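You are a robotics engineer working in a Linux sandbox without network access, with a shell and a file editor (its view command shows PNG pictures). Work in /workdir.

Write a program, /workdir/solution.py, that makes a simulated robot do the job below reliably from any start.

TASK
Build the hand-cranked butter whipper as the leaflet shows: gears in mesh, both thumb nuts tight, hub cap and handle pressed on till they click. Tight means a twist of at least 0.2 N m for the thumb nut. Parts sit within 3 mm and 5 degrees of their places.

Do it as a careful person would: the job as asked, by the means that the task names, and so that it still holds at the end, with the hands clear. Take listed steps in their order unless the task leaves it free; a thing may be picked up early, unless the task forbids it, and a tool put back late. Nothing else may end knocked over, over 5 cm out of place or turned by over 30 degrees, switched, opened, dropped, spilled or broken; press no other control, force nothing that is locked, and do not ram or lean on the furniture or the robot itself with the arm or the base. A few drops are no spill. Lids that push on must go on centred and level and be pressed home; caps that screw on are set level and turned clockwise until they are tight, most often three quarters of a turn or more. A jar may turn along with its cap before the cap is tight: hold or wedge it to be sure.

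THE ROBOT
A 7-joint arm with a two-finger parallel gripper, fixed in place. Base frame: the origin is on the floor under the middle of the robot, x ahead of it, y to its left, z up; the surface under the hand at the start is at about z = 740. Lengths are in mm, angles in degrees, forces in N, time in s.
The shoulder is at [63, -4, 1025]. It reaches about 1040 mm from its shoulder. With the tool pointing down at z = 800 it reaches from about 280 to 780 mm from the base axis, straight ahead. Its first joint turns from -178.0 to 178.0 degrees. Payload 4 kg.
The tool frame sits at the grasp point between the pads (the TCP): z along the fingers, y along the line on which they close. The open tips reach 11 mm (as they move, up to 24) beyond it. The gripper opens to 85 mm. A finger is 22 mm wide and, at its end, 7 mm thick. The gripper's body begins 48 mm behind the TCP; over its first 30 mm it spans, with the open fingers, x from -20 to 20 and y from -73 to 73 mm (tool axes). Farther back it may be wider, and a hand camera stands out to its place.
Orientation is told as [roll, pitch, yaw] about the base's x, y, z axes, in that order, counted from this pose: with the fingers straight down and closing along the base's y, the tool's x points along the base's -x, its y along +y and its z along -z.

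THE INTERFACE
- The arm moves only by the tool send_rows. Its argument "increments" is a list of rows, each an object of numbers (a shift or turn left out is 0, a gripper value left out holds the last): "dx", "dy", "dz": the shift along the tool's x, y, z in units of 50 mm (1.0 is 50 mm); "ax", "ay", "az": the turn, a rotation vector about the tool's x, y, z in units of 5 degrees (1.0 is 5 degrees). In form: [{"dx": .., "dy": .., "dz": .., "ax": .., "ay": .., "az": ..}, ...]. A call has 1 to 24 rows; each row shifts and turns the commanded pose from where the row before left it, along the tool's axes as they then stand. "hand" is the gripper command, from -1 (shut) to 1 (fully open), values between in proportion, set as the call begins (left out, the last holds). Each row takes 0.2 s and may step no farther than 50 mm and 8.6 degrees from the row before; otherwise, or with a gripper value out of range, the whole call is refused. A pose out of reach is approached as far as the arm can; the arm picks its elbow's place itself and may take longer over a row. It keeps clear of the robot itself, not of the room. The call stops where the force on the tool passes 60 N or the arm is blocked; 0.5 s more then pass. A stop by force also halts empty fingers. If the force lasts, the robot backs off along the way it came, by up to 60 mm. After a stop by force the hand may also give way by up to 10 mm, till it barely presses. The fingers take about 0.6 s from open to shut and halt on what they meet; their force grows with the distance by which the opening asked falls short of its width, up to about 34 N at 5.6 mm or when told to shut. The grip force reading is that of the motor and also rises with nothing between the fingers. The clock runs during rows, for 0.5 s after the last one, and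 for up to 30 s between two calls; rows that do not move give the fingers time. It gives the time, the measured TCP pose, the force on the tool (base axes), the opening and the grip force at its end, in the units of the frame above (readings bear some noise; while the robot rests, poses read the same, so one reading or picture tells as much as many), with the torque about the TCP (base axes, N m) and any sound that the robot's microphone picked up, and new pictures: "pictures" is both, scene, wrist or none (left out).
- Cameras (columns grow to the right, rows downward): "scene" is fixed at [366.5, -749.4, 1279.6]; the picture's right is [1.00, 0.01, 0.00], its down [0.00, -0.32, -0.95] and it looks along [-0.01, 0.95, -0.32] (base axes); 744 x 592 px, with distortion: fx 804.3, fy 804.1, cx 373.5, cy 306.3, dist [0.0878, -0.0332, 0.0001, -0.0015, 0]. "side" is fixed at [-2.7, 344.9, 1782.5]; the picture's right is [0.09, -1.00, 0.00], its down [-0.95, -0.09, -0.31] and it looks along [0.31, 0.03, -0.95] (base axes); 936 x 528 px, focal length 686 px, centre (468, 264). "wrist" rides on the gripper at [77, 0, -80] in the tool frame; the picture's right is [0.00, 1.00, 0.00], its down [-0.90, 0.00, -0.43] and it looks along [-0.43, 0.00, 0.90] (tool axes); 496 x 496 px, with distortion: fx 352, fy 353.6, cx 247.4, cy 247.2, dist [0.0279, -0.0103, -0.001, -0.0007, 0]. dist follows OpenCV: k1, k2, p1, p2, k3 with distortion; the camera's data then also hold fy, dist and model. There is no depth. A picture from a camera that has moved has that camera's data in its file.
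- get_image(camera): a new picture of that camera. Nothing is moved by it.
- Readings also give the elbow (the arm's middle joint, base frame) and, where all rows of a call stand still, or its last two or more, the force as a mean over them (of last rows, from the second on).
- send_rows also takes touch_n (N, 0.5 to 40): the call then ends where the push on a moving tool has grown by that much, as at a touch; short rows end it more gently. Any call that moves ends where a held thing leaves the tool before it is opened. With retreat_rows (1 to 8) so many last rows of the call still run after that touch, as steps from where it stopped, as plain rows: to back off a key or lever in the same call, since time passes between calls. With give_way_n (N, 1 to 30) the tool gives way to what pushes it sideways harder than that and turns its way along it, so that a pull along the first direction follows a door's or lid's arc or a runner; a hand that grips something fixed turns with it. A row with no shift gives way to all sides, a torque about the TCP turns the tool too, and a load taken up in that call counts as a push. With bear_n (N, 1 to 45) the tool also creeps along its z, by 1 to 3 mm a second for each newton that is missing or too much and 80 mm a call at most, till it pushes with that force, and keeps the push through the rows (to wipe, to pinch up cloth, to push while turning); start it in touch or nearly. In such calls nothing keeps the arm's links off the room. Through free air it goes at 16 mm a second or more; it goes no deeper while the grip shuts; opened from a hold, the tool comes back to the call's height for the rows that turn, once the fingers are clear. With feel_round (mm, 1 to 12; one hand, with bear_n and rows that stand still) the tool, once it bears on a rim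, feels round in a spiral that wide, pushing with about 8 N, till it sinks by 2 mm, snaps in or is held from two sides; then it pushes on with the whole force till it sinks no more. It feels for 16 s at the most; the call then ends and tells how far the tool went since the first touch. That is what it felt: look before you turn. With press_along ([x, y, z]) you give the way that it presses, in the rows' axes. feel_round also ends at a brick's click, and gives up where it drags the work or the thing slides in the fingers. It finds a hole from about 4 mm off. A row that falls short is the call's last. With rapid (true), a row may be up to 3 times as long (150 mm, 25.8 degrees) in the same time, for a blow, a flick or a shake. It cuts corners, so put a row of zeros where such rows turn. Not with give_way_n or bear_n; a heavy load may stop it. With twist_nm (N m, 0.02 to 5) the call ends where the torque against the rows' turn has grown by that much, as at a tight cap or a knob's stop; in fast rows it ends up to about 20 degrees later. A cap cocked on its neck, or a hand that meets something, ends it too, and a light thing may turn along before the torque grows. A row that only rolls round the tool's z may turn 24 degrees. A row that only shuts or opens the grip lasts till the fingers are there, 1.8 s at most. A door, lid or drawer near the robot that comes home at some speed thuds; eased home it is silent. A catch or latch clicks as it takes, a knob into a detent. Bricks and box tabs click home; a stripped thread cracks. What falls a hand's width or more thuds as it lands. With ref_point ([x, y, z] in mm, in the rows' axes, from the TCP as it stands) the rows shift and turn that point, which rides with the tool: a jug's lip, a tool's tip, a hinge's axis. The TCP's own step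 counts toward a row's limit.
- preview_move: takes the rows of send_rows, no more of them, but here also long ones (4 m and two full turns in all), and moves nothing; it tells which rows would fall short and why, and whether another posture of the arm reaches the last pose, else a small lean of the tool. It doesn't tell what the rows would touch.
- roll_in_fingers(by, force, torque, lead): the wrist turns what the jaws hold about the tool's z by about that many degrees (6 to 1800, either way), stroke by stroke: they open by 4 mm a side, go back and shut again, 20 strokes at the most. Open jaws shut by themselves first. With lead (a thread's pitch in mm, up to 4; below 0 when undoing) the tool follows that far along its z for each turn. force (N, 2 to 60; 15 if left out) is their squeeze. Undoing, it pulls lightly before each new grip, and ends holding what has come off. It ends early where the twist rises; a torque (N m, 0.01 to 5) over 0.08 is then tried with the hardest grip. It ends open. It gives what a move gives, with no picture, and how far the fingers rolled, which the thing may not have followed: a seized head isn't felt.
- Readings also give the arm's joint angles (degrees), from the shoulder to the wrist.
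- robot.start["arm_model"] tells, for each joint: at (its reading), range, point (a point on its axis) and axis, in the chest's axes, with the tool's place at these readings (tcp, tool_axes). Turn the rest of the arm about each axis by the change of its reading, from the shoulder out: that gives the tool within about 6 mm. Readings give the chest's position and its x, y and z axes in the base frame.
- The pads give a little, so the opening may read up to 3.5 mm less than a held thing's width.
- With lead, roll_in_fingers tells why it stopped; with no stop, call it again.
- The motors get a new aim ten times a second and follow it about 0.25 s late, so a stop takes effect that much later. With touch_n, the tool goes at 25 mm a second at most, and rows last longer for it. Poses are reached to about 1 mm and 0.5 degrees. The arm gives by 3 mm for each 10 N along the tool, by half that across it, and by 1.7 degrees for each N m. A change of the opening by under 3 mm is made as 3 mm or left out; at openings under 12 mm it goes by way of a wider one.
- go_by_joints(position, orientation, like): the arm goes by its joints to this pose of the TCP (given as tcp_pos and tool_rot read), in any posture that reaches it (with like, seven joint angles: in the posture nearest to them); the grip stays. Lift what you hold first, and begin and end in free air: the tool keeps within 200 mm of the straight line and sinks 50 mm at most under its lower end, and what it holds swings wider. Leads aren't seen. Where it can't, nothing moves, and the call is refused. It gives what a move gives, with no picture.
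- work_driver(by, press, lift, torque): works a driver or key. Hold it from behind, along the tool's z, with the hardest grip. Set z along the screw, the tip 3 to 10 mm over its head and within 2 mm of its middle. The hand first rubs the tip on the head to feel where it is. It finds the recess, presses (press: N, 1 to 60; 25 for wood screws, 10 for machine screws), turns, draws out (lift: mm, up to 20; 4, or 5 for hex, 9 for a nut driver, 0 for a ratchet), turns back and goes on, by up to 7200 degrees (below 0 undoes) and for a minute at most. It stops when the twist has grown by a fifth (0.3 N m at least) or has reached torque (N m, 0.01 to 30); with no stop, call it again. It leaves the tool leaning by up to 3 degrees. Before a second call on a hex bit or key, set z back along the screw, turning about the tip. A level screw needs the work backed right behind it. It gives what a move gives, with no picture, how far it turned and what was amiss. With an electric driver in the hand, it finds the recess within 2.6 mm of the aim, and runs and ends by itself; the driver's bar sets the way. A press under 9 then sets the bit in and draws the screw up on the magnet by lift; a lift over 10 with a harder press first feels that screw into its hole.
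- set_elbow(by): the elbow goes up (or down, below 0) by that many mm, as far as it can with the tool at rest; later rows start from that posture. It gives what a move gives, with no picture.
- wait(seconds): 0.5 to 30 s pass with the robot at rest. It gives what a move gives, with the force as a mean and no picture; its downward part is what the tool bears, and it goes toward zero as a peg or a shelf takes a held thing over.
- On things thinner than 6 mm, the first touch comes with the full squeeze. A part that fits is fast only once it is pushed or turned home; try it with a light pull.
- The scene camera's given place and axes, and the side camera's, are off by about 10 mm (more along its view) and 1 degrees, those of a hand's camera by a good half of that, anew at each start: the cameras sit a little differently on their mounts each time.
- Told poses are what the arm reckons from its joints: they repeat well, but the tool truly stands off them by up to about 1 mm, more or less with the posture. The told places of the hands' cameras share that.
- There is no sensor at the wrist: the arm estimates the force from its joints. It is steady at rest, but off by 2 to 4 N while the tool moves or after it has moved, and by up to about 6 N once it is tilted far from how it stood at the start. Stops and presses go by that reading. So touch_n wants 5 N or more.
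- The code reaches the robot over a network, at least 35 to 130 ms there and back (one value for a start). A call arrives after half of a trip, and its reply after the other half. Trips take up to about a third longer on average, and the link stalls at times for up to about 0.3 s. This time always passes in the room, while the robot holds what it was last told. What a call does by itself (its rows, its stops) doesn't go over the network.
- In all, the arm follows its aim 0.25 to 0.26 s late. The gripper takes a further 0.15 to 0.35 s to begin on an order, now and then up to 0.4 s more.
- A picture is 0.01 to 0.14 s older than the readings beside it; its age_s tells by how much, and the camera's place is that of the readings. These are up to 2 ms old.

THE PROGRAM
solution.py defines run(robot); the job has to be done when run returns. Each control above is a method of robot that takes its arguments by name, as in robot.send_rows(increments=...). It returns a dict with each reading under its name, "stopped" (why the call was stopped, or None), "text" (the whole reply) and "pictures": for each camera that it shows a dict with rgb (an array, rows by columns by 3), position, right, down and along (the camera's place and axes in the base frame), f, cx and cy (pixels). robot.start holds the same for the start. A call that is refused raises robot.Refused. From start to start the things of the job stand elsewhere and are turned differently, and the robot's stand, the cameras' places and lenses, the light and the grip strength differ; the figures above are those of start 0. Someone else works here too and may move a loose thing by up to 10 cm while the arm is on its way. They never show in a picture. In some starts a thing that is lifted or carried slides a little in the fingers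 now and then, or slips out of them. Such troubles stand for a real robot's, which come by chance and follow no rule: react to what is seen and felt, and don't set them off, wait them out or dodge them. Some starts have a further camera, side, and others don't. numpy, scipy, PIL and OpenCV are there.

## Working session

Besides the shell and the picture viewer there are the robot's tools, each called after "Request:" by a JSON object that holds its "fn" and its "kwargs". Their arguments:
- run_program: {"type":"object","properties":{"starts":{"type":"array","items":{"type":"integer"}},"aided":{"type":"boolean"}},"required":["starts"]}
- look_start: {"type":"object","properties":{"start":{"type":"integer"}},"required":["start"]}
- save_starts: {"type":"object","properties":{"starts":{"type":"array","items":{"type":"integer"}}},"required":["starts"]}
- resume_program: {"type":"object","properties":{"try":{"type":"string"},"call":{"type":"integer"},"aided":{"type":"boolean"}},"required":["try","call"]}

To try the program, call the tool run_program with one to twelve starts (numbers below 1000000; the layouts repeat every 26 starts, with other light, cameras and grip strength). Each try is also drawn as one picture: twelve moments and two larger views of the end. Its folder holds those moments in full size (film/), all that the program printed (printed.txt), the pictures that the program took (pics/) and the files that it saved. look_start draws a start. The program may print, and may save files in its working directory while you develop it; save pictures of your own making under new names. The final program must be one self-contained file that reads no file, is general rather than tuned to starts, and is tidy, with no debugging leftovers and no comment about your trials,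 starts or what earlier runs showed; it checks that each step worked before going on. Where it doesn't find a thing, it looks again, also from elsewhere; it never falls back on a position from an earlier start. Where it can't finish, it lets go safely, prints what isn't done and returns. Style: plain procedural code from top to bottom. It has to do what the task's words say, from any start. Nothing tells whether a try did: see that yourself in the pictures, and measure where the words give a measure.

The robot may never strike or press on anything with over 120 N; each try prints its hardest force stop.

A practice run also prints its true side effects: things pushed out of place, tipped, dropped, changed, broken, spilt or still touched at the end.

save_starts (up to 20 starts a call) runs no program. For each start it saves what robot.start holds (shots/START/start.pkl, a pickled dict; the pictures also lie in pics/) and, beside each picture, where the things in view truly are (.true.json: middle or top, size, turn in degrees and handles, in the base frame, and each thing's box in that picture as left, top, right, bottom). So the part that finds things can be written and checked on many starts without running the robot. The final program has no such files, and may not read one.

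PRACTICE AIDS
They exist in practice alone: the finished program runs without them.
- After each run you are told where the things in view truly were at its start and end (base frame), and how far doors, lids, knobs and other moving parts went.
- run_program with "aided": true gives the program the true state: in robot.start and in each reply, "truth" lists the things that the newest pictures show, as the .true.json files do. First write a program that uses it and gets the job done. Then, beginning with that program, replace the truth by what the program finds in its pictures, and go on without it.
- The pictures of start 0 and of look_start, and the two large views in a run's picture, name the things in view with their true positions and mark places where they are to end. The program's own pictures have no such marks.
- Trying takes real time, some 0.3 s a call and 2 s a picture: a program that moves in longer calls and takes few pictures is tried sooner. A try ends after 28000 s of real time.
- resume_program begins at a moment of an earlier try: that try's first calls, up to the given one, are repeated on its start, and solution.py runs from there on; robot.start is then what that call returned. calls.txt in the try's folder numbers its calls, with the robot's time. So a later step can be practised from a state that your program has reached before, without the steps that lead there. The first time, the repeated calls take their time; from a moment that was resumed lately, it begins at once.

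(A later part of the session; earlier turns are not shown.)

```bash
cd /workdir && cp tmp/final_049.py solution.py; for s in 361 348 349 350 351 352; do echo "== $s"; sed -n '/DROP/,$p' runs/050_start$s/log.txt | grep -v -E "whipper|^ *off|lower 7.* left -?0\.|free spot" | cut -c1-190 | head -48; done
```

```text
== 361
52 DROP from 39 [-44.4  91.4  39.2] shot 32 truth [(array([-37.,  96.,  13.]), 35, 0)]
58    askew 0.34 0.34 [268.4 490.6 739.8] 10.24 729.47
58    askew 0.34 0.35 [266.5 488.6 739.4] 7.79 731.5
58 found again crank [267.9 489.  739.9] tilt 0.0 from [272.7 502.7 779.2]
58   detour 264.54 284.96
58 crank plan 264.54 [268.1 489.5 811.9] lean 8.0 rolls 8.34 -20.34
58   shove -115.74 [11.6 98.7 27.1] [-53.4  96.8  27.1] 0.0
60     lower 7 left 15.61 stopped in row 11: the force on the tool changed by as much as was asked; the commanded pose now lies on the row's line, as far along as the tool got [-1.9, 3.8, 1.
60 TROUBLE crank the fingers have no room round it
66    askew 0.32 0.32 [268.5 490.7 739.9] 11.9 727.9
66    askew 0.35 0.35 [268.1 487.4 739.5] 8.77 737.61
66 found again crank [267.9 488.9 739.8] tilt 0.0 from [267.9 489.  739.9]
66   detour 264.93 285.36
66 crank plan 264.93 [268.1 489.4 811.8] lean 8.0 rolls 8.26 -20.31
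66   shove -115.8 [11.5 98.7 27. ] [-53.4  96.8  27. ] 0.0
68     lower 7 left 15.58 stopped in row 12: the force on the tool changed by as much as was asked; the commanded pose now lies on the row's line, as far along as the tool got [-0.8, 2.4, 0.
68 TROUBLE crank the fingers have no room round it
74    askew 0.34 0.34 [267.4 487.5 739.7] 8.28 737.78
74    askew 0.34 0.34 [266.5 488.8 739.6] 8.38 731.25
74 found again crank [268.  488.9 740.1] tilt 0.0 from [267.9 488.9 739.8]
74   detour 264.72 284.78
74 crank plan 264.72 [268.8 491.6 812.9] lean 16.0 rolls 4.99 -14.83
74   shove -115.72 [11.7 98.7 27.3] [-53.3  96.8  27.3] 0.0
76     lower 7 left 24.02 stopped in row 9: the force on the tool changed by as much as was asked; the commanded pose now lies on the row's line, as far along as the tool got [-0.9, 0.2, -0.
76 TROUBLE crank the fingers have no room round it
82    askew 0.32 0.33 [267.5 487.5 739.6] 8.3 737.68
82    askew 0.35 0.35 [266.9 488.7 739.9] 6.51 733.46
82 found again crank [268.1 488.8 740. ] tilt 0.0 from [268.  488.9 740.1]
82   detour 263.78 284.21
82 crank plan 263.78 [268.3 489.4 812. ] lean 8.0 rolls 8.4 -20.34
82   shove -115.66 [-14.   86.6  30.4] [-65.  126.9  30.4] 25.0
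86 TROUBLE crank the fingers have no room round it
92    askew 0.3 0.31 [231.2 482.7 738.9] 9.37 729.43
92    askew 0.28 0.29 [226.7 483.6 739. ] 16.24 722.61
92 found again crank [229.6 483.3 740.1] tilt 0.0 from [268.1 488.8 740. ]
92 crank plan 8.72 [229.6 483.3 810.8] lean 0.0 rolls 37.84 -17.27
93   confirm crank 52 0.73 [ 0.2 -0.1  0.2] 0.02
96   around 53 left -0.21 0.76 [-0.2  0.1 -0.1] [-0.  -0.2  0. ]
98   grip 54 0.83 [-0.2 -0.4 -0. ] [-0.  -0.7 -0.3] gap 28.0
101 DROP from 57 [ 39.7 -78.2  57.1] shot 55 truth [(array([ 16., -98.,  13.]), -23, 0)]
107    askew 0.32 0.33 [413.4 385.1 740.2] 12.15 737.52
107    askew 0.33 0.39 [414.2 384.5 739.7] 10.07 737.46
107 found again crank [415.5 385.6 739.9] tilt 0.0 from [445.1 421.6 797.1]
107   detour 267.42 283.9
107 crank plan 267.42 [414.9 385.4 811.9] lean 8.0 rolls -27.42 -15.57
107   shove -104.3 [-38.4 -98.8  27.2] [ 26.6 -96.9  27.2] 0.0
109     lower 7 left 3.65 stopped in row 13: the force on the tool changed by as much as was asked; the commanded pose now lies on the row's line, as far along as the tool got [0.2, -1.7, 0.
111 TROUBLE crank the fingers have no room round it
== 348
64 DROP from 39 [44.  92.7 39.5] shot 39 truth [(array([48., 88., 13.]), 147, 0)]
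70    askew 0.23 0.24 [222.1 411.3 739.3] 14.97 735.92
70    askew 0.29 0.27 [475.7 380.  743.8] 12.02 731.73
70 found again crank [175.3 560.  740. ] tilt 0.0 from [176.9 530.6 779.5]
70   detour 273.12 24.63
70 crank plan 24.63 [180.2 511.3 823. ] lean 8.0 rolls 4.9 -25.87
71   confirm crank 43 0.75 [-0.2  0.4  0.5] 0.03
74   around 44 left -0.38 0.74 [-0.1 -0.   0.1] [ 0.1 -0.4 -0.2]
76   grip 45 0.76 [-0.  -0.6  0. ] [-0.2 -0.5 -0.5] gap 7.8
78   slid? 0.63 0.63 [ 0. -0.  0.] [-0.   0.2 -0.1]
78   grip 46 0.63 [ 0. -0.  0.] [-0.   0.1 -0. ] gap 7.8
79     lower 6.0 left 0.61 stopped in row 9: the force on the tool changed by as much as was asked; the commanded pose now lies on the row's line, as far along as the tool got [0.1, 0.4, -0.
81 crank plan 19.16 [670.6 469.6 812.8] lean 16.0 rolls -9.63 -129.02
82   confirm crank 47 0.84 [-0.1 -1.5  0.4] -0.15
85   around 48 left -0.39 0.65 [-0.3 -0.1  0.2] [-0.2 -0.9  0.2]
87   grip 49 0.67 [ 0.1 -0.6  0. ] [ 0.1 -0.4 -0.3] gap 28.1
91 DROP from 33 [-39.9 -78.5  33.1] shot 50 truth [(array([-46., -69.,  13.]), 174, 0)]
97    askew 0.31 0.31 [348.4 581.1 740.4] 11.18 729.0
97 found again crank [347.2 582.6 740.2] tilt 0.0 from [363.4 574.7 773.1]
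97   detour 278.17 34.94
97 crank plan 34.94 [377.1 540.6 824. ] lean 16.0 rolls 120.06 48.79
98   confirm crank 54 0.82 [-0.6  0.   0.3] -0.11
101   around 55 left 0.48 0.79 [-0.  -0.1  0.2] [-0.2  0.2  0.7]
103   slid? 0.65 0.65 [-0.1 -0.4  0.1] [0.  0.2 0.4]
103   grip 56 0.65 [-0.1 -0.4  0. ] [0.1 0.1 0.3] gap 7.8
105   grip 57 0.77 [ 0.  0. -0.] [-0. -0.  0.] gap 7.8
106     lower 6.0 left 0.46 stopped in row 9: the force on the tool changed by as much as was asked; the commanded pose now lies on the row's line, as far along as the tool got [0.6, 0.3, -1
108 crank plan 19.16 [670.6 469.6 812.8] lean 16.0 rolls -9.63 -129.17
109   confirm crank 58 0.84 [ 1.2 -1.   0. ] -0.04
112   around 59 left 0.7 0.64 [0.1 0.6 0.2] [ 1.  -0.1  0.3]
114   grip 60 0.7 [-0.5 -0.6  0. ] [ 0.  -0.9  0. ] gap 28.1
117 DROP from 21 [-103.8   28.9   21.6] shot 61 truth [(array([-117.,   40.,   13.]), 119, 0)]
123    askew 0.18 0.21 [224.5 417.4 747.3] 15.23 731.93
123    askew 0.2 0.21 [221.5 410.3 734. ] 16.02 730.48
128    perch 0 0.27 [ 84.7 -88.1  12.2] 2.37 True
128    perch 0 0.21 [ 2.2  2.1 81.2] 1.32 False
128    perch 0 0.15 [-2.7 -1.8 93.8] 5.38 True
128    perch 0 0.31 [25.1  2.5 86.2] 5.82 True
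128    perch 0 0.25 [20.2  1.9 85.3] 11.14 True
128    perch 0 0.18 [18.2  1.8 83.3] 3.16 False
128    perch 0 0.21 [-51.4 -23.4  82.2] 6.71 True
128    perch 0 0.26 [19.1 -1.  81.4] 5.62 True
128    perch 0 0.48 [22.4 -2.6 77.9] 12.03 False
128    perch 0 0.29 [ 87.5 -87.4   5.8] 24.0 True
128    perch 0 0.28 [18.  -2.  78.8] 11.7 False
142    askew 0.27 0.32 [436.9 230.9 743.1] 5.96 737.42
142    askew 0.21 0.26 [476.1 377.  742.1] 22.22 737.19
142    askew 0.23 0.28 [476.2 377.8 742.6] 6.29 736.77
== 349
64 DROP from 39 [103.7 -29.2  38.2] shot 38 truth [(array([110., -28.,  13.]), -72, 0)]
70    askew 0.28 0.36 [267.7 318.1 745.9] 23.62 723.85
70 found again crank [404.2 418.1 739.8] tilt 0.0 from [388.3 400.5 778.2]
70   detour 271.28 15.99
70 crank plan 15.99 [383.  374.  822.8] lean 8.0 rolls -0.01 -10.67
71   confirm crank 42 0.77 [0.1 0.4 0.3] 0.03
74   around 43 left -0.96 0.72 [-0.1  0.1  0.1] [-0.2 -0.5 -0.2]
76   grip 44 0.69 [-0.1  0.2  0. ] [-0.2 -0.4  0.4] gap 7.8
78   grip 45 0.82 [ 0.  0. -0.] [-0.1 -0.2  0. ] gap 7.8
79     lower 6.0 left 0.11 stopped in row 9: the force on the tool changed by as much as was asked; the commanded pose now lies on the row's line, as far along as the tool got [3.0, 1.2, 1.8
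81 crank plan 10.75 [124.  570.  810.7] lean 0.0 rolls 6.41 77.05
82   confirm crank 46 0.88 [ 0.  -0.4  0.3] -0.2
85   around 47 left 0.35 0.83 [-0.3 -0.   0. ] [-0.6 -0.5  0.6]
87   grip 48 0.78 [0.4 0.2 0. ] [ 0.2 -0.3 -0. ] gap 27.9
90 DROP from 57 [ 40.1 -78.7  56.5] shot 49 truth [(array([ 62., -63.,  12.]), 9, 90)]
96    askew 0.33 0.37 [266.7 317.2 740.3] 17.43 723.54
96    askew 0.33 0.35 [303.9 383.5 739.1] 14.79 724.19
96    askew 0.24 0.26 [259.9 390.6 738.3] 15.77 722.41
101    perch 0 0.35 [-3.7  3.1 81.9] 4.45 True
101    perch 0 0.25 [ 6.5 -3.  88.1] 3.79 True
101    perch 0 0.44 [ 56.3 -97.    4.7] 3.97 True
101    perch 0 0.48 [ 78.7 -59.6  12.6] 0.84 True
101    perch 0 0.22 [ 2.6  0.3 80.8] 5.74 True
101    perch 0 0.32 [21.2 -5.3 85. ] 8.95 True
101    perch 0 0.25 [53.6 22.1 81.6] 2.04 False
101    perch 0 0.29 [17.5  0.1 82.6] 3.45 True
101    perch 0 0.52 [ 78.5 -62.2   9.1] 12.23 True
101    perch 0 0.44 [ 55.5 -97.9   1.7] 10.52 True
101    perch 0 0.36 [-4.8  4.5 79.6] 5.53 False
115    askew 0.28 0.34 [265.2 315.2 737.4] 23.4 729.76
115    askew 0.22 0.25 [263.5 394.3 738.4] 23.47 729.89
115    askew 0.32 0.36 [307.4 383.8 742.5] 3.72 741.67
129    askew 0.34 0.36 [308.2 384.  742.6] 1.0 742.38
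129    askew 0.32 0.34 [304.9 383.6 740.7] 11.26 729.45
129    askew 0.25 0.29 [574.7 304.3 741.8] 16.62 738.09
== 350
52 DROP from 15 [-38.4 -80.1  15.2] shot 32 truth [(array([-54., -98.,  13.]), -113, 0)]
58    askew 0.29 0.31 [726.9 110.  741.4] 14.9 726.37
58    askew 0.33 0.34 [572.8 327.8 740.2] 11.0 737.72
63    perch 0 0.39 [22.  -5.4 82. ] 2.1 True
63    perch 0 0.35 [22.3 -7.7 89.5] 10.7 True
63    perch 0 0.22 [ 3.7 -4.5 84.2] 1.93 True
63    perch 0 0.37 [-39.3 -70.2  10.1] 0.77 True
63    perch 0 0.31 [20.4 -6.5 98.6] 5.7 True
63    perch 0 0.19 [20.3  3.  81.9] 2.92 False
63    perch 0 0.75 [-44.9 -75.2   2.3] 2.75 False
63    perch 0 0.41 [ 52.9 -24.6  80.1] 9.23 True
63    perch 0 0.77 [-45.9 -75.4   1.2] 5.98 False
63    perch 0 0.41 [ 52.5 -24.   79.7] 12.67 True
63    perch 0 0.48 [ 17.3 -11.5  78.5] 21.96 False
77    askew 0.21 0.26 [376.2 385.3 737.8] 25.74 729.92
77    askew 0.33 0.33 [574.1 327.7 739.4] 4.92 736.88
91    askew 0.29 0.32 [734.  109.8 740.4] 16.92 727.57
91    askew 0.27 0.3 [731.  113.6 740.5] 12.53 728.09
== 351
51 DROP from 93 [-20.   76.8  92.3] shot 32 truth [(array([-61.,  76.,  12.]), 176, 90)]
57    askew 0.37 0.44 [387.8 537.4 741. ] 20.04 736.62
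57    askew 0.22 0.25 [383.5 536.  739.4] 15.89 723.41
57    askew 0.22 0.24 [385.8 531.3 742.5] 16.45 725.97
62    perch 0 0.4 [-30.6 102.8   3.8] 1.31 False
62    perch 0 0.29 [ -8.6 -87.2  14.4] 1.02 True
62    perch 0 0.31 [ -6.3 -88.6  13.2] 0.54 True
62    perch 0 0.44 [-30.9 102.8   4.5] 3.83 True
62    perch 0 0.29 [ -7.8 -86.9  15.7] 0.65 True
62    perch 0 0.16 [ 1.7  1.5 85.7] 0.91 True
62    perch 0 0.14 [-0.1  0.3 85.8] 3.73 True
62    perch 0 0.14 [-0.6  1.4 86.7] 2.74 True
62    perch 0 0.48 [-31.1 102.2   3.2] 17.85 True
62    perch 0 0.43 [-31.7 103.1   0.8] 18.01 False
62    perch 0 0.32 [-11.  -87.3  14.7] 17.58 True
76    askew 0.3 0.37 [387.6 537.3 741.5] 21.21 736.75
76    askew 0.22 0.24 [384.5 538.2 739.6] 15.03 724.58
76    askew 0.21 0.24 [385.4 531.8 741.5] 17.66 723.88
90    askew 0.33 0.35 [387.  536.7 741.8] 21.09 737.07
90    askew 0.25 0.27 [564.3 370.6 740.8] 9.17 731.55
90    askew 0.29 0.31 [387.4 535.6 742.4] 15.47 739.0
== 352
56 DROP from 63 [104.6  -4.5  63.2] shot 33 truth [(array([130., -29.,  13.]), -29, 0)]
62    askew 0.35 0.36 [381.  405.7 738.4] 12.18 735.73
62    askew 0.16 0.18 [480.  407.6 733.6] 14.85 730.29
62    askew 0.2 0.2 [485.6 403.8 738.2] 13.58 735.13
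67    perch 0 0.29 [-111.1  -17.3  138.7] 2.84 False
67    perch 0 0.24 [-116.8  -17.1  126.7] 0.66 True
67    perch 0 0.11 [-0.8 -0.2 87.6] 4.74 True
67    perch 0 0.35 [19.5 -0.2 84.3] 8.53 False
67    perch 0 0.27 [17.2 -1.9 81.9] 4.23 False
67    perch 0 0.32 [100.7 -17.6   9.2] 2.56 True
67    perch 0 0.28 [102.6 -16.3  12. ] 1.39 True
67    perch 0 0.38 [100.7 -15.   11.8] 3.86 True
67    perch 0 0.42 [ 99.1 -15.1   8.2] 18.63 True
67    perch 0 0.44 [20.3  0.7 79.4] 11.65 True
67    perch 0 0.46 [104.8 -17.3  -0.4] 13.98 True
81    askew 0.32 0.33 [384.2 404.2 742.8] 5.04 739.39
81    askew 0.3 0.3 [396.2 449.8 740.5] 13.3 727.76
81    askew 0.17 0.17 [481.  405.2 742.1] 10.83 739.68
95    askew 0.29 0.37 [661.7 381.8 745.7] 17.15 740.34
95    askew 0.27 0.37 [653.9 377.  749.8] 15.27 746.47
95 found again crank [398.2 450.7 740. ] tilt 0.0 from [410.8 452.7 803.2]
95 crank plan 34.12 [391.5 444.1 812.9] lean 32.0 rolls -10.71 53.02
96   confirm crank 70 0.76 [0.1 0.1 0.8] 0.1
99   around 71 left 0.09 0.73 [0.2 0.5 0.2] [0.3 0.5 0.4]
101   grip 72 0.69 [0.2 0.2 0.1] [-0.1 -0.4 -0.4] gap 28.0
105 DROP from 9 [51.2 82.7  9.5] shot 73 truth [(array([74., 84., 13.]), 9, 0)]
111 found again sleeve [382.9 400.5 739.9] tilt 0.0 from [379.  428.9 739.4]
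114    askew 0.26 0.28 [486.4 406.9 741.3] 16.39 737.6
114    askew 0.27 0.29 [486.7 404.9 740.2] 14.67 737.0
114 found again crank [509.8 479.2 739.9] tilt 0.0 from [509.8 479.3 749.5]
114   detour 264.93 14.16
114 crank plan 14.16 [504.  430.6 822.9] lean 8.0 rolls 28.29 4.77
115   confirm crank 80 0.89 [-0.1  0.6  0.7] 0.1
118   around 81 left -0.9 0.82 [0.1 0.3 0.1] [-0.8  0.2 -0.4]
120   slid? 0.65 0.65 [0.  0.1 0. ] [-0.   0.2 -0.7]
120   grip 82 0.65 [0.  0.1 0. ] [-0.   0.1 -0.7] gap 7.7
122   grip 83 0.65 [-0. -0.  0.] [-0.  -0.2 -0.1] gap 7.7
123     lower 6.0 left 0.66 stopped in row 9: the force on the tool changed by as much as was asked; the commanded pose now lies on the row's line, as far along as the tool got [-0.8, 0.2, -
125 crank plan 8.63 [232.  560.  810.7] lean 0.0 rolls 17.07 19.2
126   confirm crank 84 0.84 [-0.9  0.   0.8] 0.01
129   around 85 left -0.92 0.86 [-0.2  0.5  0.1] [-0.6 -0.1 -0.4]
131   grip 86 0.85 [ 0.3  0.3 -0. ] [ 0.1 -0.2  0.1] gap 28.0
135 DROP from 39 [ 76.9 -75.3  39.2] shot 87 truth [(array([ 68., -77.,  13.]), -147, 0)]
141    askew 0.15 0.17 [378.  402.9 735.8] 16.04 732.27
141    askew 0.16 0.19 [383.2 403.  741.9] 15.96 738.43
141 found again crank [359.4 485.3 740. ] tilt 0.0 from [350.2 499.4 779.2]
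141   detour 274.92 19.0
141 crank plan 19.0 [344.7 532.4 823. ] lean 8.0 rolls -26.87 51.72
```

```bash
cd /workdir && cat src/40_finding.py; cat tmp/t9.py
```

```text
# ---------------------------------------------------------------- finding things on the table

MAP_CORNER, MAP_SIZE, CELL = np.array([-250.0, -440.0]), (640, 736), 2.0
LEVELS = np.array([0, 3, 6, 10, 13, 18, 23, 26, 30, 35, 40, 45, 52, 60, 70, 80, 90, 100, 110])


def from_above(view, image, z, corner=MAP_CORNER, size=MAP_SIZE):
    """Redraws an image of the view as a map of the level z."""
    to_camera = inv(camera_of(view)) @ at(*corner, z)
    warp = view.lens @ (to_camera[:3, [0, 1, 3]] * [CELL, CELL, 1])
    return cv2.warpPerspective(np.float32(image), warp, size, flags=cv2.INTER_LINEAR | cv2.WARP_INVERSE_MAP)


def map_cells():
    return np.dstack(np.meshgrid(np.arange(MAP_SIZE[0]), np.arange(MAP_SIZE[1]))) * CELL + MAP_CORNER


def clear_pixels(view):
    """1 where the fingers and the picture's border leave the view free."""
    height, width = view.rgb.shape[:2]
    pixels = np.dstack(np.meshgrid(np.arange(1.5, width, 4), np.arange(1.5, height, 4), 1.0))
    points = apply(camera_of(view), 300 * pixels.reshape(-1, 3) @ inv(view.lens).T)
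    clear = np.uint8(~behind_fingers(view, points, 4 if S.calibrated else 9)).reshape(pixels.shape[:2])
    clear = cv2.erode(clear, np.ones((5, 5)), borderValue=0)
    return np.float32(cv2.resize(clear, (width, height), interpolation=cv2.INTER_NEAREST))


def tone(rgb):
    """Brightness, redness and yellowness on a log scale."""
    return np.log(np.float32(rgb) + 4) @ np.float32([[1 / 3, 1, 0.5], [1 / 3, -1, 0.5], [1 / 3, 0, -1]])


def spot_base(views):
    """A rough pose of the base, the largest green patch on the table, or None."""
    green, seen = 0, 0
    for view in views:
        clear = clear_pixels(view)
        green += from_above(view, clear * (tone(view.rgb)[..., 1] < -0.22), TABLE + 13)
        seen += from_above(view, clear, TABLE + 13)
    patches = cv2.morphologyEx(np.uint8(green > 0.3 * seen + 0.3), cv2.MORPH_OPEN, np.ones((5, 5)))
    outlines = cv2.findContours(patches, cv2.RETR_EXTERNAL, cv2.CHAIN_APPROX_NONE)[0]
    outline = max(outlines, key=cv2.contourArea, default=None)
    if outline is None or cv2.contourArea(outline) * CELL ** 2 < 12000:
        return None
    middle, (width, length), angle = cv2.minAreaRect(outline)
    return at(*np.array(middle) * CELL + MAP_CORNER, TABLE, angle + 90 * (length > width))


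def fit_mount(views, base, spreads=(3, 3, 3, 0.4, 0.4, 0.4, 3, 3, 0, 2), spans=COARSE):
    """Corrects the camera's mount together with the base's pose, and returns the latter."""
    values, _ = adjust(lambda v: [(w, visible_edges(w, SHAPES['base'], base @ at(*v[6:]))) for w in views],
                       lambda v: [inv(camera_of(w) @ nudge(v)) @ base @ at(*v[6:]) for w in views], spreads, spans)
    S.mount = S.mount @ nudge(values)
    return base @ at(*values[6:])


def tones_at(view, points):
    pixels = np.int32(project(view, apply(inv(camera_of(view)), points)) + 0.5)
    shown = (pixels > 4).all(1) & (pixels < np.array(view.rgb.shape[1::-1]) - 5).all(1)
    shown &= ~behind_fingers(view, points, 3)
    return tone(view.rgb[pixels[shown, 1], pixels[shown, 0]])


def table_tone(views, base):
    """The table's tone: that of most of the surface round the base."""
    spots = np.column_stack([ring(np.linspace(110, 200, 400), np.arange(400) * 137.5), np.zeros(400)])
    return np.median(np.vstack([tones_at(view, apply(base, spots)) for view in views]), axis=0)


def has_tone(name, tones):
    low, high = KINDS[name].tones + S.table_tone
    return ((tones > low) & (tones < high)).all(-1)


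def coloured_like(name, pose, views):
    """Whether the visible skin of a thing at that pose has the thing's colour, and the leaflet its print."""
    form = SHAPES[name]
    points, tones = form.skin[::len(form.skin) // 300 + 1], []
    for view in views:
        eye = apply(inv(pose), camera_of(view)[:3, 3])
        shown = points if form.solid is None else points[~behind_solid(form, points + 1.2 * unit(eye - points), eye)]
        tones.append(tones_at(view, apply(pose, shown)))
    tones = np.vstack(tones)
    if len(tones) < 20 or name == 'leaflet' and np.median(np.abs(np.diff(tones[:, 0]))) < 0.05:
        return False
    overexposed = tones[:, 0] > np.log(235)
    return (has_tone(name, tones) | overexposed).mean() > 0.35


def layers_of(view):
    """For each pixel: its edge (a vector at twice the gradient's angle), that it counts, and if it is bare table."""
    light = np.log(view.rgb + 20)
    right, down = camera_of(view)[0, :2] + 1j * camera_of(view)[1, :2]
    edge = ((cv2.Sobel(light, -1, 1, 0) * right + cv2.Sobel(light, -1, 0, 1) * down) ** 2).sum(2) / 64
    edge = edge / (np.abs(edge) + 0.06 ** 2)
    off = tone(cv2.GaussianBlur(view.rgb, (0, 0), 1.2)) - S.table_tone
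    bare = (np.abs(off[..., 0] + 0.1) < 0.65) & (np.abs(off[..., 1]) < 0.15) & (np.abs(off[..., 2]) < 0.27)
    bare = cv2.morphologyEx(np.uint8(bare), cv2.MORPH_OPEN, np.ones((7, 7)))
    return np.float32(np.dstack([edge.real, edge.imag, np.ones_like(bare), bare]) * view.clear[..., None])


def level_maps(views, floor=TABLE, corner=MAP_CORNER, size=MAP_SIZE):
    """Maps of the levels over a floor: the edges on which the views agree, how many see each, and bare table behind."""
    for view in views:
        view.clear = clear_pixels(view)
    layers = [cv2.GaussianBlur(layers_of(view), (0, 0), 0.9) for view in views]
    maps = SimpleNamespace(floor=floor, corner=corner, size=size, edges=[], seen=[], bare=[])
    for z in LEVELS:
        total = sum(from_above(view, layer, floor + z, corner, size) for view, layer in zip(views, layers))
        maps.edges.append(total[..., :2] / np.maximum(total[..., 2:3], 1.3))
        maps.seen.append(np.float16(total[..., 2]))
        maps.bare.append(np.float16(total[..., 3]))
    maps.tones = sum(from_above(view, tone(view.rgb) * view.clear[..., None], floor + LEVELS[3], corner, size)
                     for view in views)
    maps.tones /= np.maximum(maps.seen[3], 0.01)[..., None]
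    return maps


def table_in(maps):
    """The map's cells that belong to the table."""
    bare = cv2.morphologyEx(np.uint8(maps.bare[0] > 0.75 * maps.seen[0] + 0.45), cv2.MORPH_OPEN, np.ones((13, 13)))
    outlines = cv2.findContours(bare, cv2.RETR_EXTERNAL, cv2.CHAIN_APPROX_NONE)[0]
    if not outlines:
        raise Missing('the table is nowhere to be seen')
    table = cv2.fillConvexPoly(np.zeros_like(bare), cv2.convexHull(max(outlines, key=cv2.contourArea)), 1)
    return cv2.erode(table, np.ones((9, 9))) > 0


def candidates(name, stance, maps, area):
    """The poses at which a part, lying as in stance, agrees best with the maps' edges and tones, with scores.

    Small parts are only sought in the area.
    """
    form = SHAPES.get(name + ' blur', SHAPES[name])
    eye = apply(inv(stance), np.array([0, 0, 3000.0]))
    rows = contour(form, eye)
    if form.solid is not None:
        rows = rows[~behind_solid(form, rows[:, :3] + 0.9 * rows[:, 6:9], eye)]
    points, ways = apply(stance, rows[:, :3]), rows[:, 3:6] @ stance[:2, :3].T
    keep = np.flatnonzero((points[:, 2] < LEVELS[-1]) & (norm(ways, axis=1) > 0.4))
    keep = keep[np.linspace(0, len(keep) - 1, 70).astype(int)]
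    spots, levels = points[keep, :2] @ [1, 1j], np.abs(points[keep, 2:] - LEVELS).argmin(1)
    normals = -(unit(ways[keep]) @ [1, 1j]) ** 2 * rows[keep, 9] / rows[keep, 9].sum()
    size = np.abs(spots).max()
    coarse = 1 if size < 40 else 2 if size < 120 else 4
    cell, pad = CELL * coarse, int(size / CELL / coarse) + 2
    width, height = maps.size[0] // coarse, maps.size[1] // coarse
    edges = {(k, c): np.pad(cv2.resize(maps.edges[k][..., c], (width, height), interpolation=cv2.INTER_AREA), pad)
             for k in set(levels) for c in (0, 1)}
    best, best_yaw = np.zeros((2, height, width), np.float32)
    period = 360 if tilt_of(stance) > 45 else 0 if KINDS[name].teeth else KINDS[name].period
    for yaw in np.arange(0, period or 1, np.degrees(cell / size)):
        spin, score = np.exp(1j * np.radians(yaw)), np.zeros_like(best)
        for spot, level, normal in zip(spots * spin / cell + pad + pad * 1j, levels, normals * spin ** 2):
            window = np.s_[round(spot.imag):round(spot.imag) + height, round(spot.real):round(spot.real) + width]
            cv2.scaleAdd(edges[level, 0][window], normal.real, score, score)
            cv2.scaleAdd(edges[level, 1][window], normal.imag, score, score)
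        best_yaw[score > best] = yaw
        best = np.maximum(best, score)
    if name == 'crank':  # its steel is much like the table, but its hole shows dark
        light = maps.tones[..., 0]
        dark = np.clip(cv2.GaussianBlur(light, (0, 0), 5) - cv2.GaussianBlur(light, (0, 0), 1.5), 0, 0.5)
        hubs = np.arange(width) + 1j * np.c_[:height] + stance[0, 3] / CELL * np.exp(1j * np.radians(best_yaw))
        best += cv2.remap(dark, np.float32(hubs.real), np.float32(hubs.imag), cv2.INTER_LINEAR)
    elif size < 40 and name != 'beater':
        toned = np.float32(has_tone(name, maps.tones) & ~(has_tone('lid', maps.tones) & (maps.floor > TABLE)))
        best += cv2.GaussianBlur(toned, (0, 0), size / cell / 2) - cv2.GaussianBlur(toned, (0, 0), size / cell * 1.5)
    if size < 40:
        best *= cv2.erode(np.uint8(area), np.ones((5, 5)))
    poses = []
    for _ in range(10 if size < 60 else 4):
        _, score, _, (u, v) = cv2.minMaxLoc(best)
        x, y = (np.array([u, v]) + 0.5) * cell + maps.corner - CELL / 2
        poses.append((at(x, y, maps.floor, best_yaw[v, u]) @ stance, score))
        cv2.circle(best, (u, v), int(max(14, size / 2) / cell), 0, -1)
    return poses


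def height_of(name):
    return SHAPES[name].skin[:, 2].max() + 0.5


def floor_of(name, pose):
    """The height of a thing's lowest point."""
    return apply(pose, SHAPES[name].skin)[:, 2].min() - 0.5


def perched(name, pose):
    return floor_of(name, pose) > TABLE + 8


def settle(name, pose, views, others=(), may_lean=False):
    """Fits a loose part that lies within a few mm of the pose, trying the turns at which it looks alike."""
    may_lean = may_lean or KINDS[name].period and (len(KINDS[name].stances) > 1 or tilt_of(pose) > 45)
    spreads = [4, 4, 3, 3, 3, 4] if may_lean else [4, 4, 0.4, 0, 0, 4]
    scale = max(view.lens[0, 0] / norm((camera_of(view) - pose)[:3, 3]) for view in views)
    spans = np.geomspace(4 * max(1, scale), 2.5, 4)
    if KINDS[name].teeth and scale < 1.6:
        pose, spans = fit(name + ' blur', pose, views, spreads, others, spans)[0], (3, 2.5, 2)
    options = [pose @ turn(z=a) for a in KINDS[name].turns]
    if not KINDS[name].period and abs(pose[2, 2]) < 0.7:
        options = [spun(pose, a, pose @ at(z=height_of(name) / 2)) for a in range(0, 360, 45)]
    pose = best_of(fit(name, option, views, spreads, others, spans) for option in options)[0]
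    if name + ' detail' in SHAPES:
        pose = max([pose @ turn(z=a) for a in np.arange(0, KINDS[name].period - 1, 360 / (KINDS[name].teeth or 2))],
                   key=lambda option: max(0.12, agreement(name + ' detail', option, views, others)))
    return fit(name, pose, views, spreads, others)


def settle_askew(name, pose, views, others=()):
    """Fits a part that leans on something, starting from the pose tipped to each side."""
    middle = pose @ at(*SHAPES[name].skin.mean(0))
    starts = [middle @ turn(*lean) @ inv(middle) @ pose for lean in ring(15, np.arange(0, 360, 90))]
    pose = best_of(settle(name, start, views, others, True) for start in starts)[0]
    return settle(name, pose, views, others, True)


def footprint(name, pose, margin=0):
    """The map's cells under a thing."""
    spots = (apply(pose, SHAPES[name].skin[::7])[:, :2] - MAP_CORNER) / CELL
    cells = np.zeros(MAP_SIZE[::-1], np.uint8)
    cv2.fillConvexPoly(cells, np.int32(hull(spots) + 0.5), 1)
    return cv2.dilate(cells, np.ones((1 + 2 * int(margin / CELL),) * 2)) > 0


def overlapping(name, pose, thing):
    cells, others = footprint(name, pose), footprint(thing.name, thing.pose)
    return (cells & others).sum() > 0.4 * min(cells.sum(), others.sum())


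def still_there(thing, views):
    fixed = thing.built or thing.name == 'leaflet'
    return fixed or agreement(thing.name, thing.pose, views) > 0.5 * KINDS[thing.name].least


def vacant(area):
    """The cells of the area on which no known thing stands."""
    return area & ~np.any([footprint(thing.name, thing.pose, 6) for thing in S.things], axis=0)


def has_tumbled(name, pose):
    return name in TUMBLES and tilt_of(pose) > 45


def all_but(thing):
    return [other for other in S.things if other is not thing]


def obstacles_of(things):
    return cKDTree(np.vstack([apply(thing.pose, SHAPES[thing.name].skin) for thing in things]))


def doubt(name, pose):
    """What speaks against a find: that it was tried in vain, or has tumbled, above all where nothing could lie."""
    amount = 0.1 * sum(norm((pose - spot)[:3, 3]) < 8 for spot in S.tried_in_vain)
    if has_tumbled(name, pose):
        amount += 0.1 if perched(name, pose) else 1.05 - S.free_table[footprint(name, pose)].mean()
        amount += floor_of(name, pose) < TABLE - 5
    return amount


def rests_on(whipper, name, pose, slack):
    """Whether a part at that pose touches the whipper, and is not just a likeness of one of its parts."""
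    rims = apply(pose, SHAPES[name].edges[:, :3])
    gaps = whipper.query(rims[rims[:, 2] > floor_of(name, pose) + 3], distance_upper_bound=3)[0]
    touches = whipper.query(apply(pose, SHAPES[name].skin[::11]), distance_upper_bound=slack)[0].min() < slack
    return touches and (gaps < 2).mean() < 0.5


def sightings(name, views, maps, area, fallen):
    """The poses at which the views may show a part, each with the share of edges shown and its score on the maps."""
    found = []
    for stance in [*KINDS[name].stances, *tumbled_stances(name) * fallen]:
        for rank, (pose, score) in enumerate(candidates(name, stance, maps, area)):
            showing = [view for view in views if len(tones_at(view, apply(pose, SHAPES[name].skin[::200])))]
            if showing and coloured_like(name, pose, showing):
                pose, share = settle(name, pose, showing)
                if fallen and rank < 3 and share < 0.6 and len(showing) > 1 and stance is KINDS[name].stances[0]:
                    leaning, better = settle_askew(name, pose, showing)
                    dbg('   askew', share, better, leaning[:3, 3], tilt_of(leaning), floor_of(name, leaning))
                    if better > max(0.5, share + 0.15):
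                        pose, share = leaning, better
                found.append((pose, share, score))
    return found


def find_things(names, views, maps, area, strictness=1.0, fallen=False):
    """Adds the things of these names that the views show on the table to S.things. Returns the names that are left."""
    offers, names = [], list(names)
    for name in sorted(set(names)):
        for pose, share, score in sightings(name, views, maps, area, fallen):
            share -= doubt(name, pose)
            if share > strictness * KINDS[name].least:
                merit = score - 1 - apart(pose, S.base.pose) / 2000 if name == 'leaflet' else share
                offers.append((merit, name, pose))
    for _, name, pose in sorted(offers, key=lambda offer: -offer[0]):
        rivals = [thing for thing in S.things if overlapping(name, pose, thing)]
        if name in names and not any(still_there(thing, views) for thing in rivals):
            for thing in rivals:
                thing.lost = True
            names.remove(name)
            S.things.append(SimpleNamespace(name=name, pose=pose, built=False, lost=False))
    return names


PERCHES = (15, 88, 101, 114, 126, 138, 149)  # the heights at which the whipper may hold up a part


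def from_afar(view):
    """The view at half its resolution."""
    return SimpleNamespace(**{**vars(view), 'rgb': cv2.pyrDown(view.rgb), 'lens': np.diag([0.5, 0.5, 1]) @ view.lens})


def find_on_whipper(name, views):
    """Adds a part that has fallen on the whipper to S.things. Returns whether the views show one."""
    parts, views = [thing for thing in S.things if thing.built], [from_afar(view) for view in views]
    whipper, others = obstacles_of(parts), [(SHAPES[part.name], part.pose) for part in parts]
    stances = [stance for stance in KINDS[name].stances if stance is not ON_REST]
    stack = [level_maps(views, TABLE + z, S.base.pose[:2, 3] - 80 * CELL, (160, 160)) for z in PERCHES]
    area, offers = cv2.circle(np.zeros((160, 160), np.uint8), (80, 80), 54, 1, -1), []
    for stance in stances + tumbled_stances(name) * (not KINDS[name].teeth):
        guesses = sorted([found for maps in stack for found in candidates(name, stance, maps, area)],
                         key=lambda found: -found[1])
        likely = (pose for pose, _ in guesses if rests_on(whipper, name, pose, 9) and coloured_like(name, pose, views))
        fits = [settle(name, pose, views, others, True) for pose in islice(likely, 8 if stance is stances[0] else 4)]
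        if stance is stances[0]:
            fits += [settle_askew(name, pose, views, others) for pose, _ in sorted(fits, key=lambda f: -f[1])[:3]]
        for pose, share in fits:
            share = min(share, 1.5 * agreement(name, pose, views)) - doubt(name, pose)  # most must be in plain view
            dbg('   perch', 0, share, (inv(S.base.pose) @ pose)[:3, 3], tilt_of(pose), rests_on(whipper, name, pose, 4))
            if share > 0.55 and rests_on(whipper, name, pose, 4):
                offers.append((pose, share))
    if offers:
        S.things.append(SimpleNamespace(name=name, pose=best_of(offers)[0], built=False, lost=False))
    return bool(offers)


def map_the_rest(maps):
    """Fills whatever else stands on the table with points, and notes where the table is open to view and free."""
    standing = S.table & (maps.seen[0] > 1.5) & (maps.bare[0] < 0.6)
    for thing in S.things:
        standing &= ~footprint(thing.name, thing.pose, 10)
    standing = cv2.dilate(cv2.morphologyEx(np.uint8(standing), cv2.MORPH_OPEN, np.ones((6, 6))), np.ones((9, 9))) > 0
    cells, points = map_cells(), [[0, 0, 0]]
    for z, bare in zip(LEVELS, maps.bare):
        spots = cells[::2, ::2][(standing & (bare < 0.6))[::2, ::2]]
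        points.append(np.column_stack([spots, np.full(len(spots), TABLE + z)]))
    S.foreign = cKDTree(np.vstack(points))
    S.open_table = S.table & ~(standing & (maps.bare[np.searchsorted(LEVELS, 52)] < 0.6))
    edges = np.max([norm(level, axis=2) for level in maps.edges[:8]], axis=0)
    free = (maps.bare[0] > 0.5 * maps.seen[0] + 0.7) & (cv2.dilate(edges, np.ones((5, 5))) < 0.4)
    for thing in S.things:
        free |= footprint(thing.name, thing.pose, 20)
    for thing in S.things:
        if thing.name in ('lid', 'bar', 'leaflet'):  # the lid and the bar leave a rest behind
            free &= ~footprint(thing.name, thing.pose, 10)
    S.free_table = cv2.morphologyEx(np.uint8(free & S.table & ~standing), cv2.MORPH_OPEN, np.ones((19, 19))) > 0
exec(open('/workdir/dev/lab.py').read())
INV={v:k for k,v in NAMES.items()}
def getv(L,k):
    v=mkview(L[k]); v.tool=L[k]['tool']; return v
def dbg(*a): print(*a)
for job in sys.argv[1:]:
    r,name,ks=job.split(':'); ks=eval(ks); L=pickle.load(open(f'runs/{r}/shots.pkl','rb'))
    vars(S).update(pickle.load(open(sorted(glob.glob(f'runs/{r}/state_*.pkl'),key=lambda f:int(f.split('_')[-1][:-4]))[0],'rb'))[1])
    S.things=[SimpleNamespace(name=a,pose=p,built=b,lost=False) for a,p,b in L[ks[0]]['things']]; S.base=S.things[0]; S.tried_in_vain=[]
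    V=[getv(L,k) for k in ks]; t0=time.time(); maps=level_maps(V)
    left=find_things([name],V,maps,vacant(S.free_table)&(maps.seen[0]>1.5),1.0,True)
    print(job,'NOT FOUND' if left else (S.things[-1].pose@at(z=height_of(name)/2))[:3,3],round(tilt_of(S.things[-1].pose)),{(tuple(t['centre']),t.get('tilt')) for v in V for t in v.truth or [] if t['name']==INV[name]},f'{time.time()-t0:.0f}s')
```

```bash
cd /workdir && sed -n '/^135 DROP/,$p' runs/050_start352/log.txt | grep -v -E "whipper|^ *off|free spot|askew|perch" | cut -c1-150 | head -24; sed -n '/^def behind_solid/,/^def [a-z_]*(.*$/p;/^def visible_edges/,/^def agreement/p' src/*.py | head -120; grep -n "found again\|DROP" runs/050_start348/log.txt | cut -c1-150; cat tmp/t3.py
```

```text
135 DROP from 39 [ 76.9 -75.3  39.2] shot 87 truth [(array([ 68., -77.,  13.]), -147, 0)]
141 found again crank [359.4 485.3 740. ] tilt 0.0 from [350.2 499.4 779.2]
141   detour 274.92 19.0
141 crank plan 19.0 [344.7 532.4 823. ] lean 8.0 rolls -26.87 51.72
142   confirm crank 91 0.64 [0.3 0.3 0.4] -0.27
144     lower 7 left -0.47 None [-0.1, 0.2, 0.1]
145   around 92 left -0.47 0.0 [0. 0. 0.] [0.4 0.4 0.1]
145 TROUBLE crank it has moved from between the fingers
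151 found again crank [359.3 485.1 740.3] tilt 0.0 from [359.7 485.6 740.4]
151   detour 272.95 19.01
151 crank plan 19.01 [344.6 532.2 823.3] lean 8.0 rolls -26.92 51.72
152   confirm crank 97 0.61 [0.3 0.8 0.5] -0.21
154     lower 7 left -0.74 None [-1.3, -1.6, -0.3]
155   around 98 left -0.74 0.0 [0. 0. 0.] [ 0.8  0.4 -0.5]
155 TROUBLE crank it has moved from between the fingers
161 found again crank [359.  485.  740.4] tilt 0.0 from [359.6 485.9 740.8]
161   detour 272.98 19.01
161 crank plan 19.01 [344.4 532.2 823.4] lean 8.0 rolls -27.09 51.72
162   confirm crank 103 0.66 [0.7 1.  0.4] 0.01
164     lower 7 left -1.02 None [-0.6, 0.0, 0.7]
165   around 104 left -1.02 0.0 [0. 0. 0.] [ 0.4  0.5 -0.4]
165 TROUBLE crank it has moved from between the fingers
190 found again crank [359.2 485.2 740.1] tilt 0.0 from [359.7 486.  740.7]
190   detour 271.99 19.01
def behind_solid(form, points, eye):
    """Which of the points the solid hides from the eye, all in the solid's frame."""
    ways = unit(eye - points) + 1e-6
    ends = (np.array([form.low, form.low + form.solid.shape])[:, None] - points) / ways
    enter, leave = np.maximum(ends.min(0).max(1), 0.5), ends.max(0).min(1)
    hidden = enter < leave
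    if hidden.any():
        steps = enter[hidden, None] + np.arange(0, (leave - enter)[hidden].max(), 1.3)
        cells = points[hidden, None] + steps[..., None] * ways[hidden, None] - form.low
        cells = np.clip(cells.astype(int), 0, np.array(form.solid.shape) - 1)
        hidden[hidden] = form.solid[cells[..., 0], cells[..., 1], cells[..., 2]].any(1)
    return hidden


def contour(form, eye):
def visible_edges(view, form, pose, others=()):
    """The edge rows of a shape that the view shows; others are (shape, pose) of things that may hide them."""
    camera = camera_of(view)
    eye = apply(inv(pose), camera[:3, 3])
    rows = contour(form, eye)
    rows = rows[::max(1, int(norm(eye) / 150), len(rows) // 700)]
    local = apply(inv(camera) @ pose, rows[:, :3])
    pixels = project(view, local)
    rows = rows[(local[:, 2] > 20) & (pixels > 8).all(1) & (pixels < np.array(view.rgb.shape[1::-1]) - 9).all(1)]
    if form.solid is None:
        return rows
    rows = rows[~behind_solid(form, rows[:, :3] + 0.9 * rows[:, 6:9], eye)]
    rows = rows[~behind_fingers(view, apply(pose, rows[:, :3]))]
    for other, place in others:
        starts = apply(inv(place) @ pose, rows[:, :3] + 0.9 * rows[:, 6:9])
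        rows = rows[~behind_solid(other, starts, apply(inv(place), camera[:3, 3]))]
    return rows


def nearest_edges(view, pixels, normals, span):
    """For each pixel, the distance along its normal to the likeliest edge, and that edge's strength (0 to 1)."""
    offsets = np.arange(-span - 1.5, span + 1.6, 0.5)
    line = pixels[:, None] + offsets[:, None] * normals[:, None]
    sideways = (normals[:, ::-1] * [1, -1])[:, None]
    colour = sum(cv2.remap(view.rgb, np.float32(line + k * sideways), None, cv2.INTER_LINEAR,
                           borderMode=cv2.BORDER_REPLICATE) for k in (-1, 0, 1)) / 3
    slope = norm(colour[:, 2:] - colour[:, :-2], axis=2)
    before, middle, after = slope[:, :-2], slope[:, 1:-1], slope[:, 2:]
    strength = np.tanh(np.maximum(middle - 2.5, 0) / (colour[:, 2:-2].mean(2) + 30) / 0.1)
    strength *= (middle >= before) & (middle > after)
    offsets = offsets[2:-2] + 0.25 * (after - before) / np.maximum(2 * middle - before - after, 1e-6)
    merit = strength * middle ** 0.25 * np.exp(-0.5 * (offsets / (0.8 * span)) ** 2)
    best = np.arange(len(pixels)), merit.argmax(1)
    return np.clip(offsets[best], -span - 1, span + 1), strength[best]


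def match_edges(view, rows, seen_as, span):
    """Compares edge rows, posed in the camera's frame by seen_as, with the picture."""
    pixels = project(view, apply(seen_as, rows[:, :3]))
    ways = project(view, apply(seen_as, rows[:, :3] + 0.5 * rows[:, 3:6])) - pixels
    normals = unit(ways)[:, ::-1] * [1, -1]
    lengths = norm(ways, axis=1)
    offsets, strength = nearest_edges(view, pixels, normals, span)
    return pixels, normals, offsets, strength, rows[:, 9] * np.minimum(lengths / np.median(lengths), 1)


def adjust(sights, seen_as, spreads, spans):
    """Finds the values for which edges lie best on their pictures, kept near zero by their spreads.

    sights(values) lists (view, edge rows); seen_as(values) lists their poses in the camera's frame. Returns the
    values and the share of the edges that the pictures bear out.
    """
    spreads = np.array(spreads, float)
    values, free, share = np.zeros(len(spreads)), np.flatnonzero(spreads), 0.0
    for step, span in enumerate(spans):
        if step % 3 == 0:
            edges = sights(values)
        moved = [seen_as(values + 0.01 * np.eye(len(values))[k]) for k in free]
        slopes, gaps, weights, fulls = [], [], [], []
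        for k, ((view, rows), pose) in enumerate(zip(edges, seen_as(values))):
            if len(rows) > 3:
                pixels, normals, offsets, strength, weight = match_edges(view, rows, pose, span)
                shifted = np.array([project(view, apply(m[k], rows[:, :3])) for m in moved]).reshape(-1, len(rows), 2)
                slopes.append(((shifted - pixels) * normals).sum(2).T / 0.01)
                gaps.append(offsets)
                weights.append(weight * strength)
                fulls.append(weight)
        if not gaps:
            return values, 0.0
        slopes, gaps, weights, fulls = [np.concatenate(a) for a in (slopes, gaps, weights, fulls)]
        change, scale, prior = np.zeros(len(free)), 0.25 + 0.25 * span, spreads[free] ** -2.0
        for _ in range(4):
            trust = weights / (1 + ((gaps - slopes @ change) / scale) ** 2) / (2.5 * scale) ** 2
            change = np.linalg.solve(slopes.T * trust @ slopes + np.diag(prior),
                                     slopes.T * trust @ gaps - prior * values[free])
        values[free] += change
        share = weights @ np.exp(-0.5 * ((gaps - slopes @ change) / 0.8) ** 2) / max(fulls.sum(), 15)
    return values, share


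FINE = (3, 2, 2, 1.5, 1.5)
COARSE = (7, 5, 4) + FINE


def fit(name, pose, views, spreads, others=(), spans=FINE, pivot=None):
    """Refines a part's pose; spreads tell how far it may shift and turn about the pivot (or its upright origin)."""
    pivot = at(*pose[:3, 3]) if pivot is None else pivot
    rest = inv(pivot) @ pose
    if name in KINDS and not KINDS[name].period and tilt_of(pose) < 45:
        spreads = [*spreads[:5], 0]
    form, eyes = SHAPES[name], [inv(camera_of(view)) @ pivot for view in views]
    values, share = adjust(lambda v: [(w, visible_edges(w, form, pivot @ nudge(v) @ rest, others)) for w in views],
                           lambda v: [eye @ nudge(v) @ rest for eye in eyes], spreads, spans)
    return pivot @ nudge(values) @ rest, share


def best_of(fits):
    return max(fits, key=lambda fitted: fitted[1])


def agreement(name, pose, views, others=()):
14:32 found again bowl [134.9 553.6 739.5] tilt 0.0 from [176.2 514.2 779.3]
56:64 DROP from 39 [44.  92.7 39.5] shot 39 truth [(array([48., 88., 13.]), 147, 0)]
60:70 found again crank [175.3 560.  740. ] tilt 0.0 from [176.9 530.6 779.5]
76:91 DROP from 33 [-39.9 -78.5  33.1] shot 50 truth [(array([-46., -69.,  13.]), 174, 0)]
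79:97 found again crank [347.2 582.6 740.2] tilt 0.0 from [363.4 574.7 773.1]
95:117 DROP from 21 [-103.8   28.9   21.6] shot 61 truth [(array([-117.,   40.,   13.]), 119, 0)]
113:142 found again crank [327.3 461.6 740.3] tilt 0.0 from [319.2 456.8 761.6]
exec(open('/workdir/dev/lab.py').read())
r=sys.argv[1]; L=pickle.load(open(f'runs/{r}/shots.pkl','rb')); ims=[]
for k in map(int,sys.argv[2:]):
    x=L[k]; v=mkview(x); v.tool=x['tool']; S.mount=x['mount']; S.calibrated=True
    near=min([(n,p) for n,p,b in x['things'] if not b],key=lambda a:norm((a[1]-v.tool)[:3,3]-40*v.tool[:3,2]*0))
    if x['held']: near=(x['held'][0],v.tool@x['held'][1])
    ims.append(label(overlay(v,[near],z=1),f'{k} {near[0]}'))
while len(ims)%4: ims.append(ims[0]*0)
cv2.imwrite('tmp/a.jpg',np.vstack([np.hstack(ims[i:i+4]) for i in range(0,len(ims),4)])[:,:,::-1])
```

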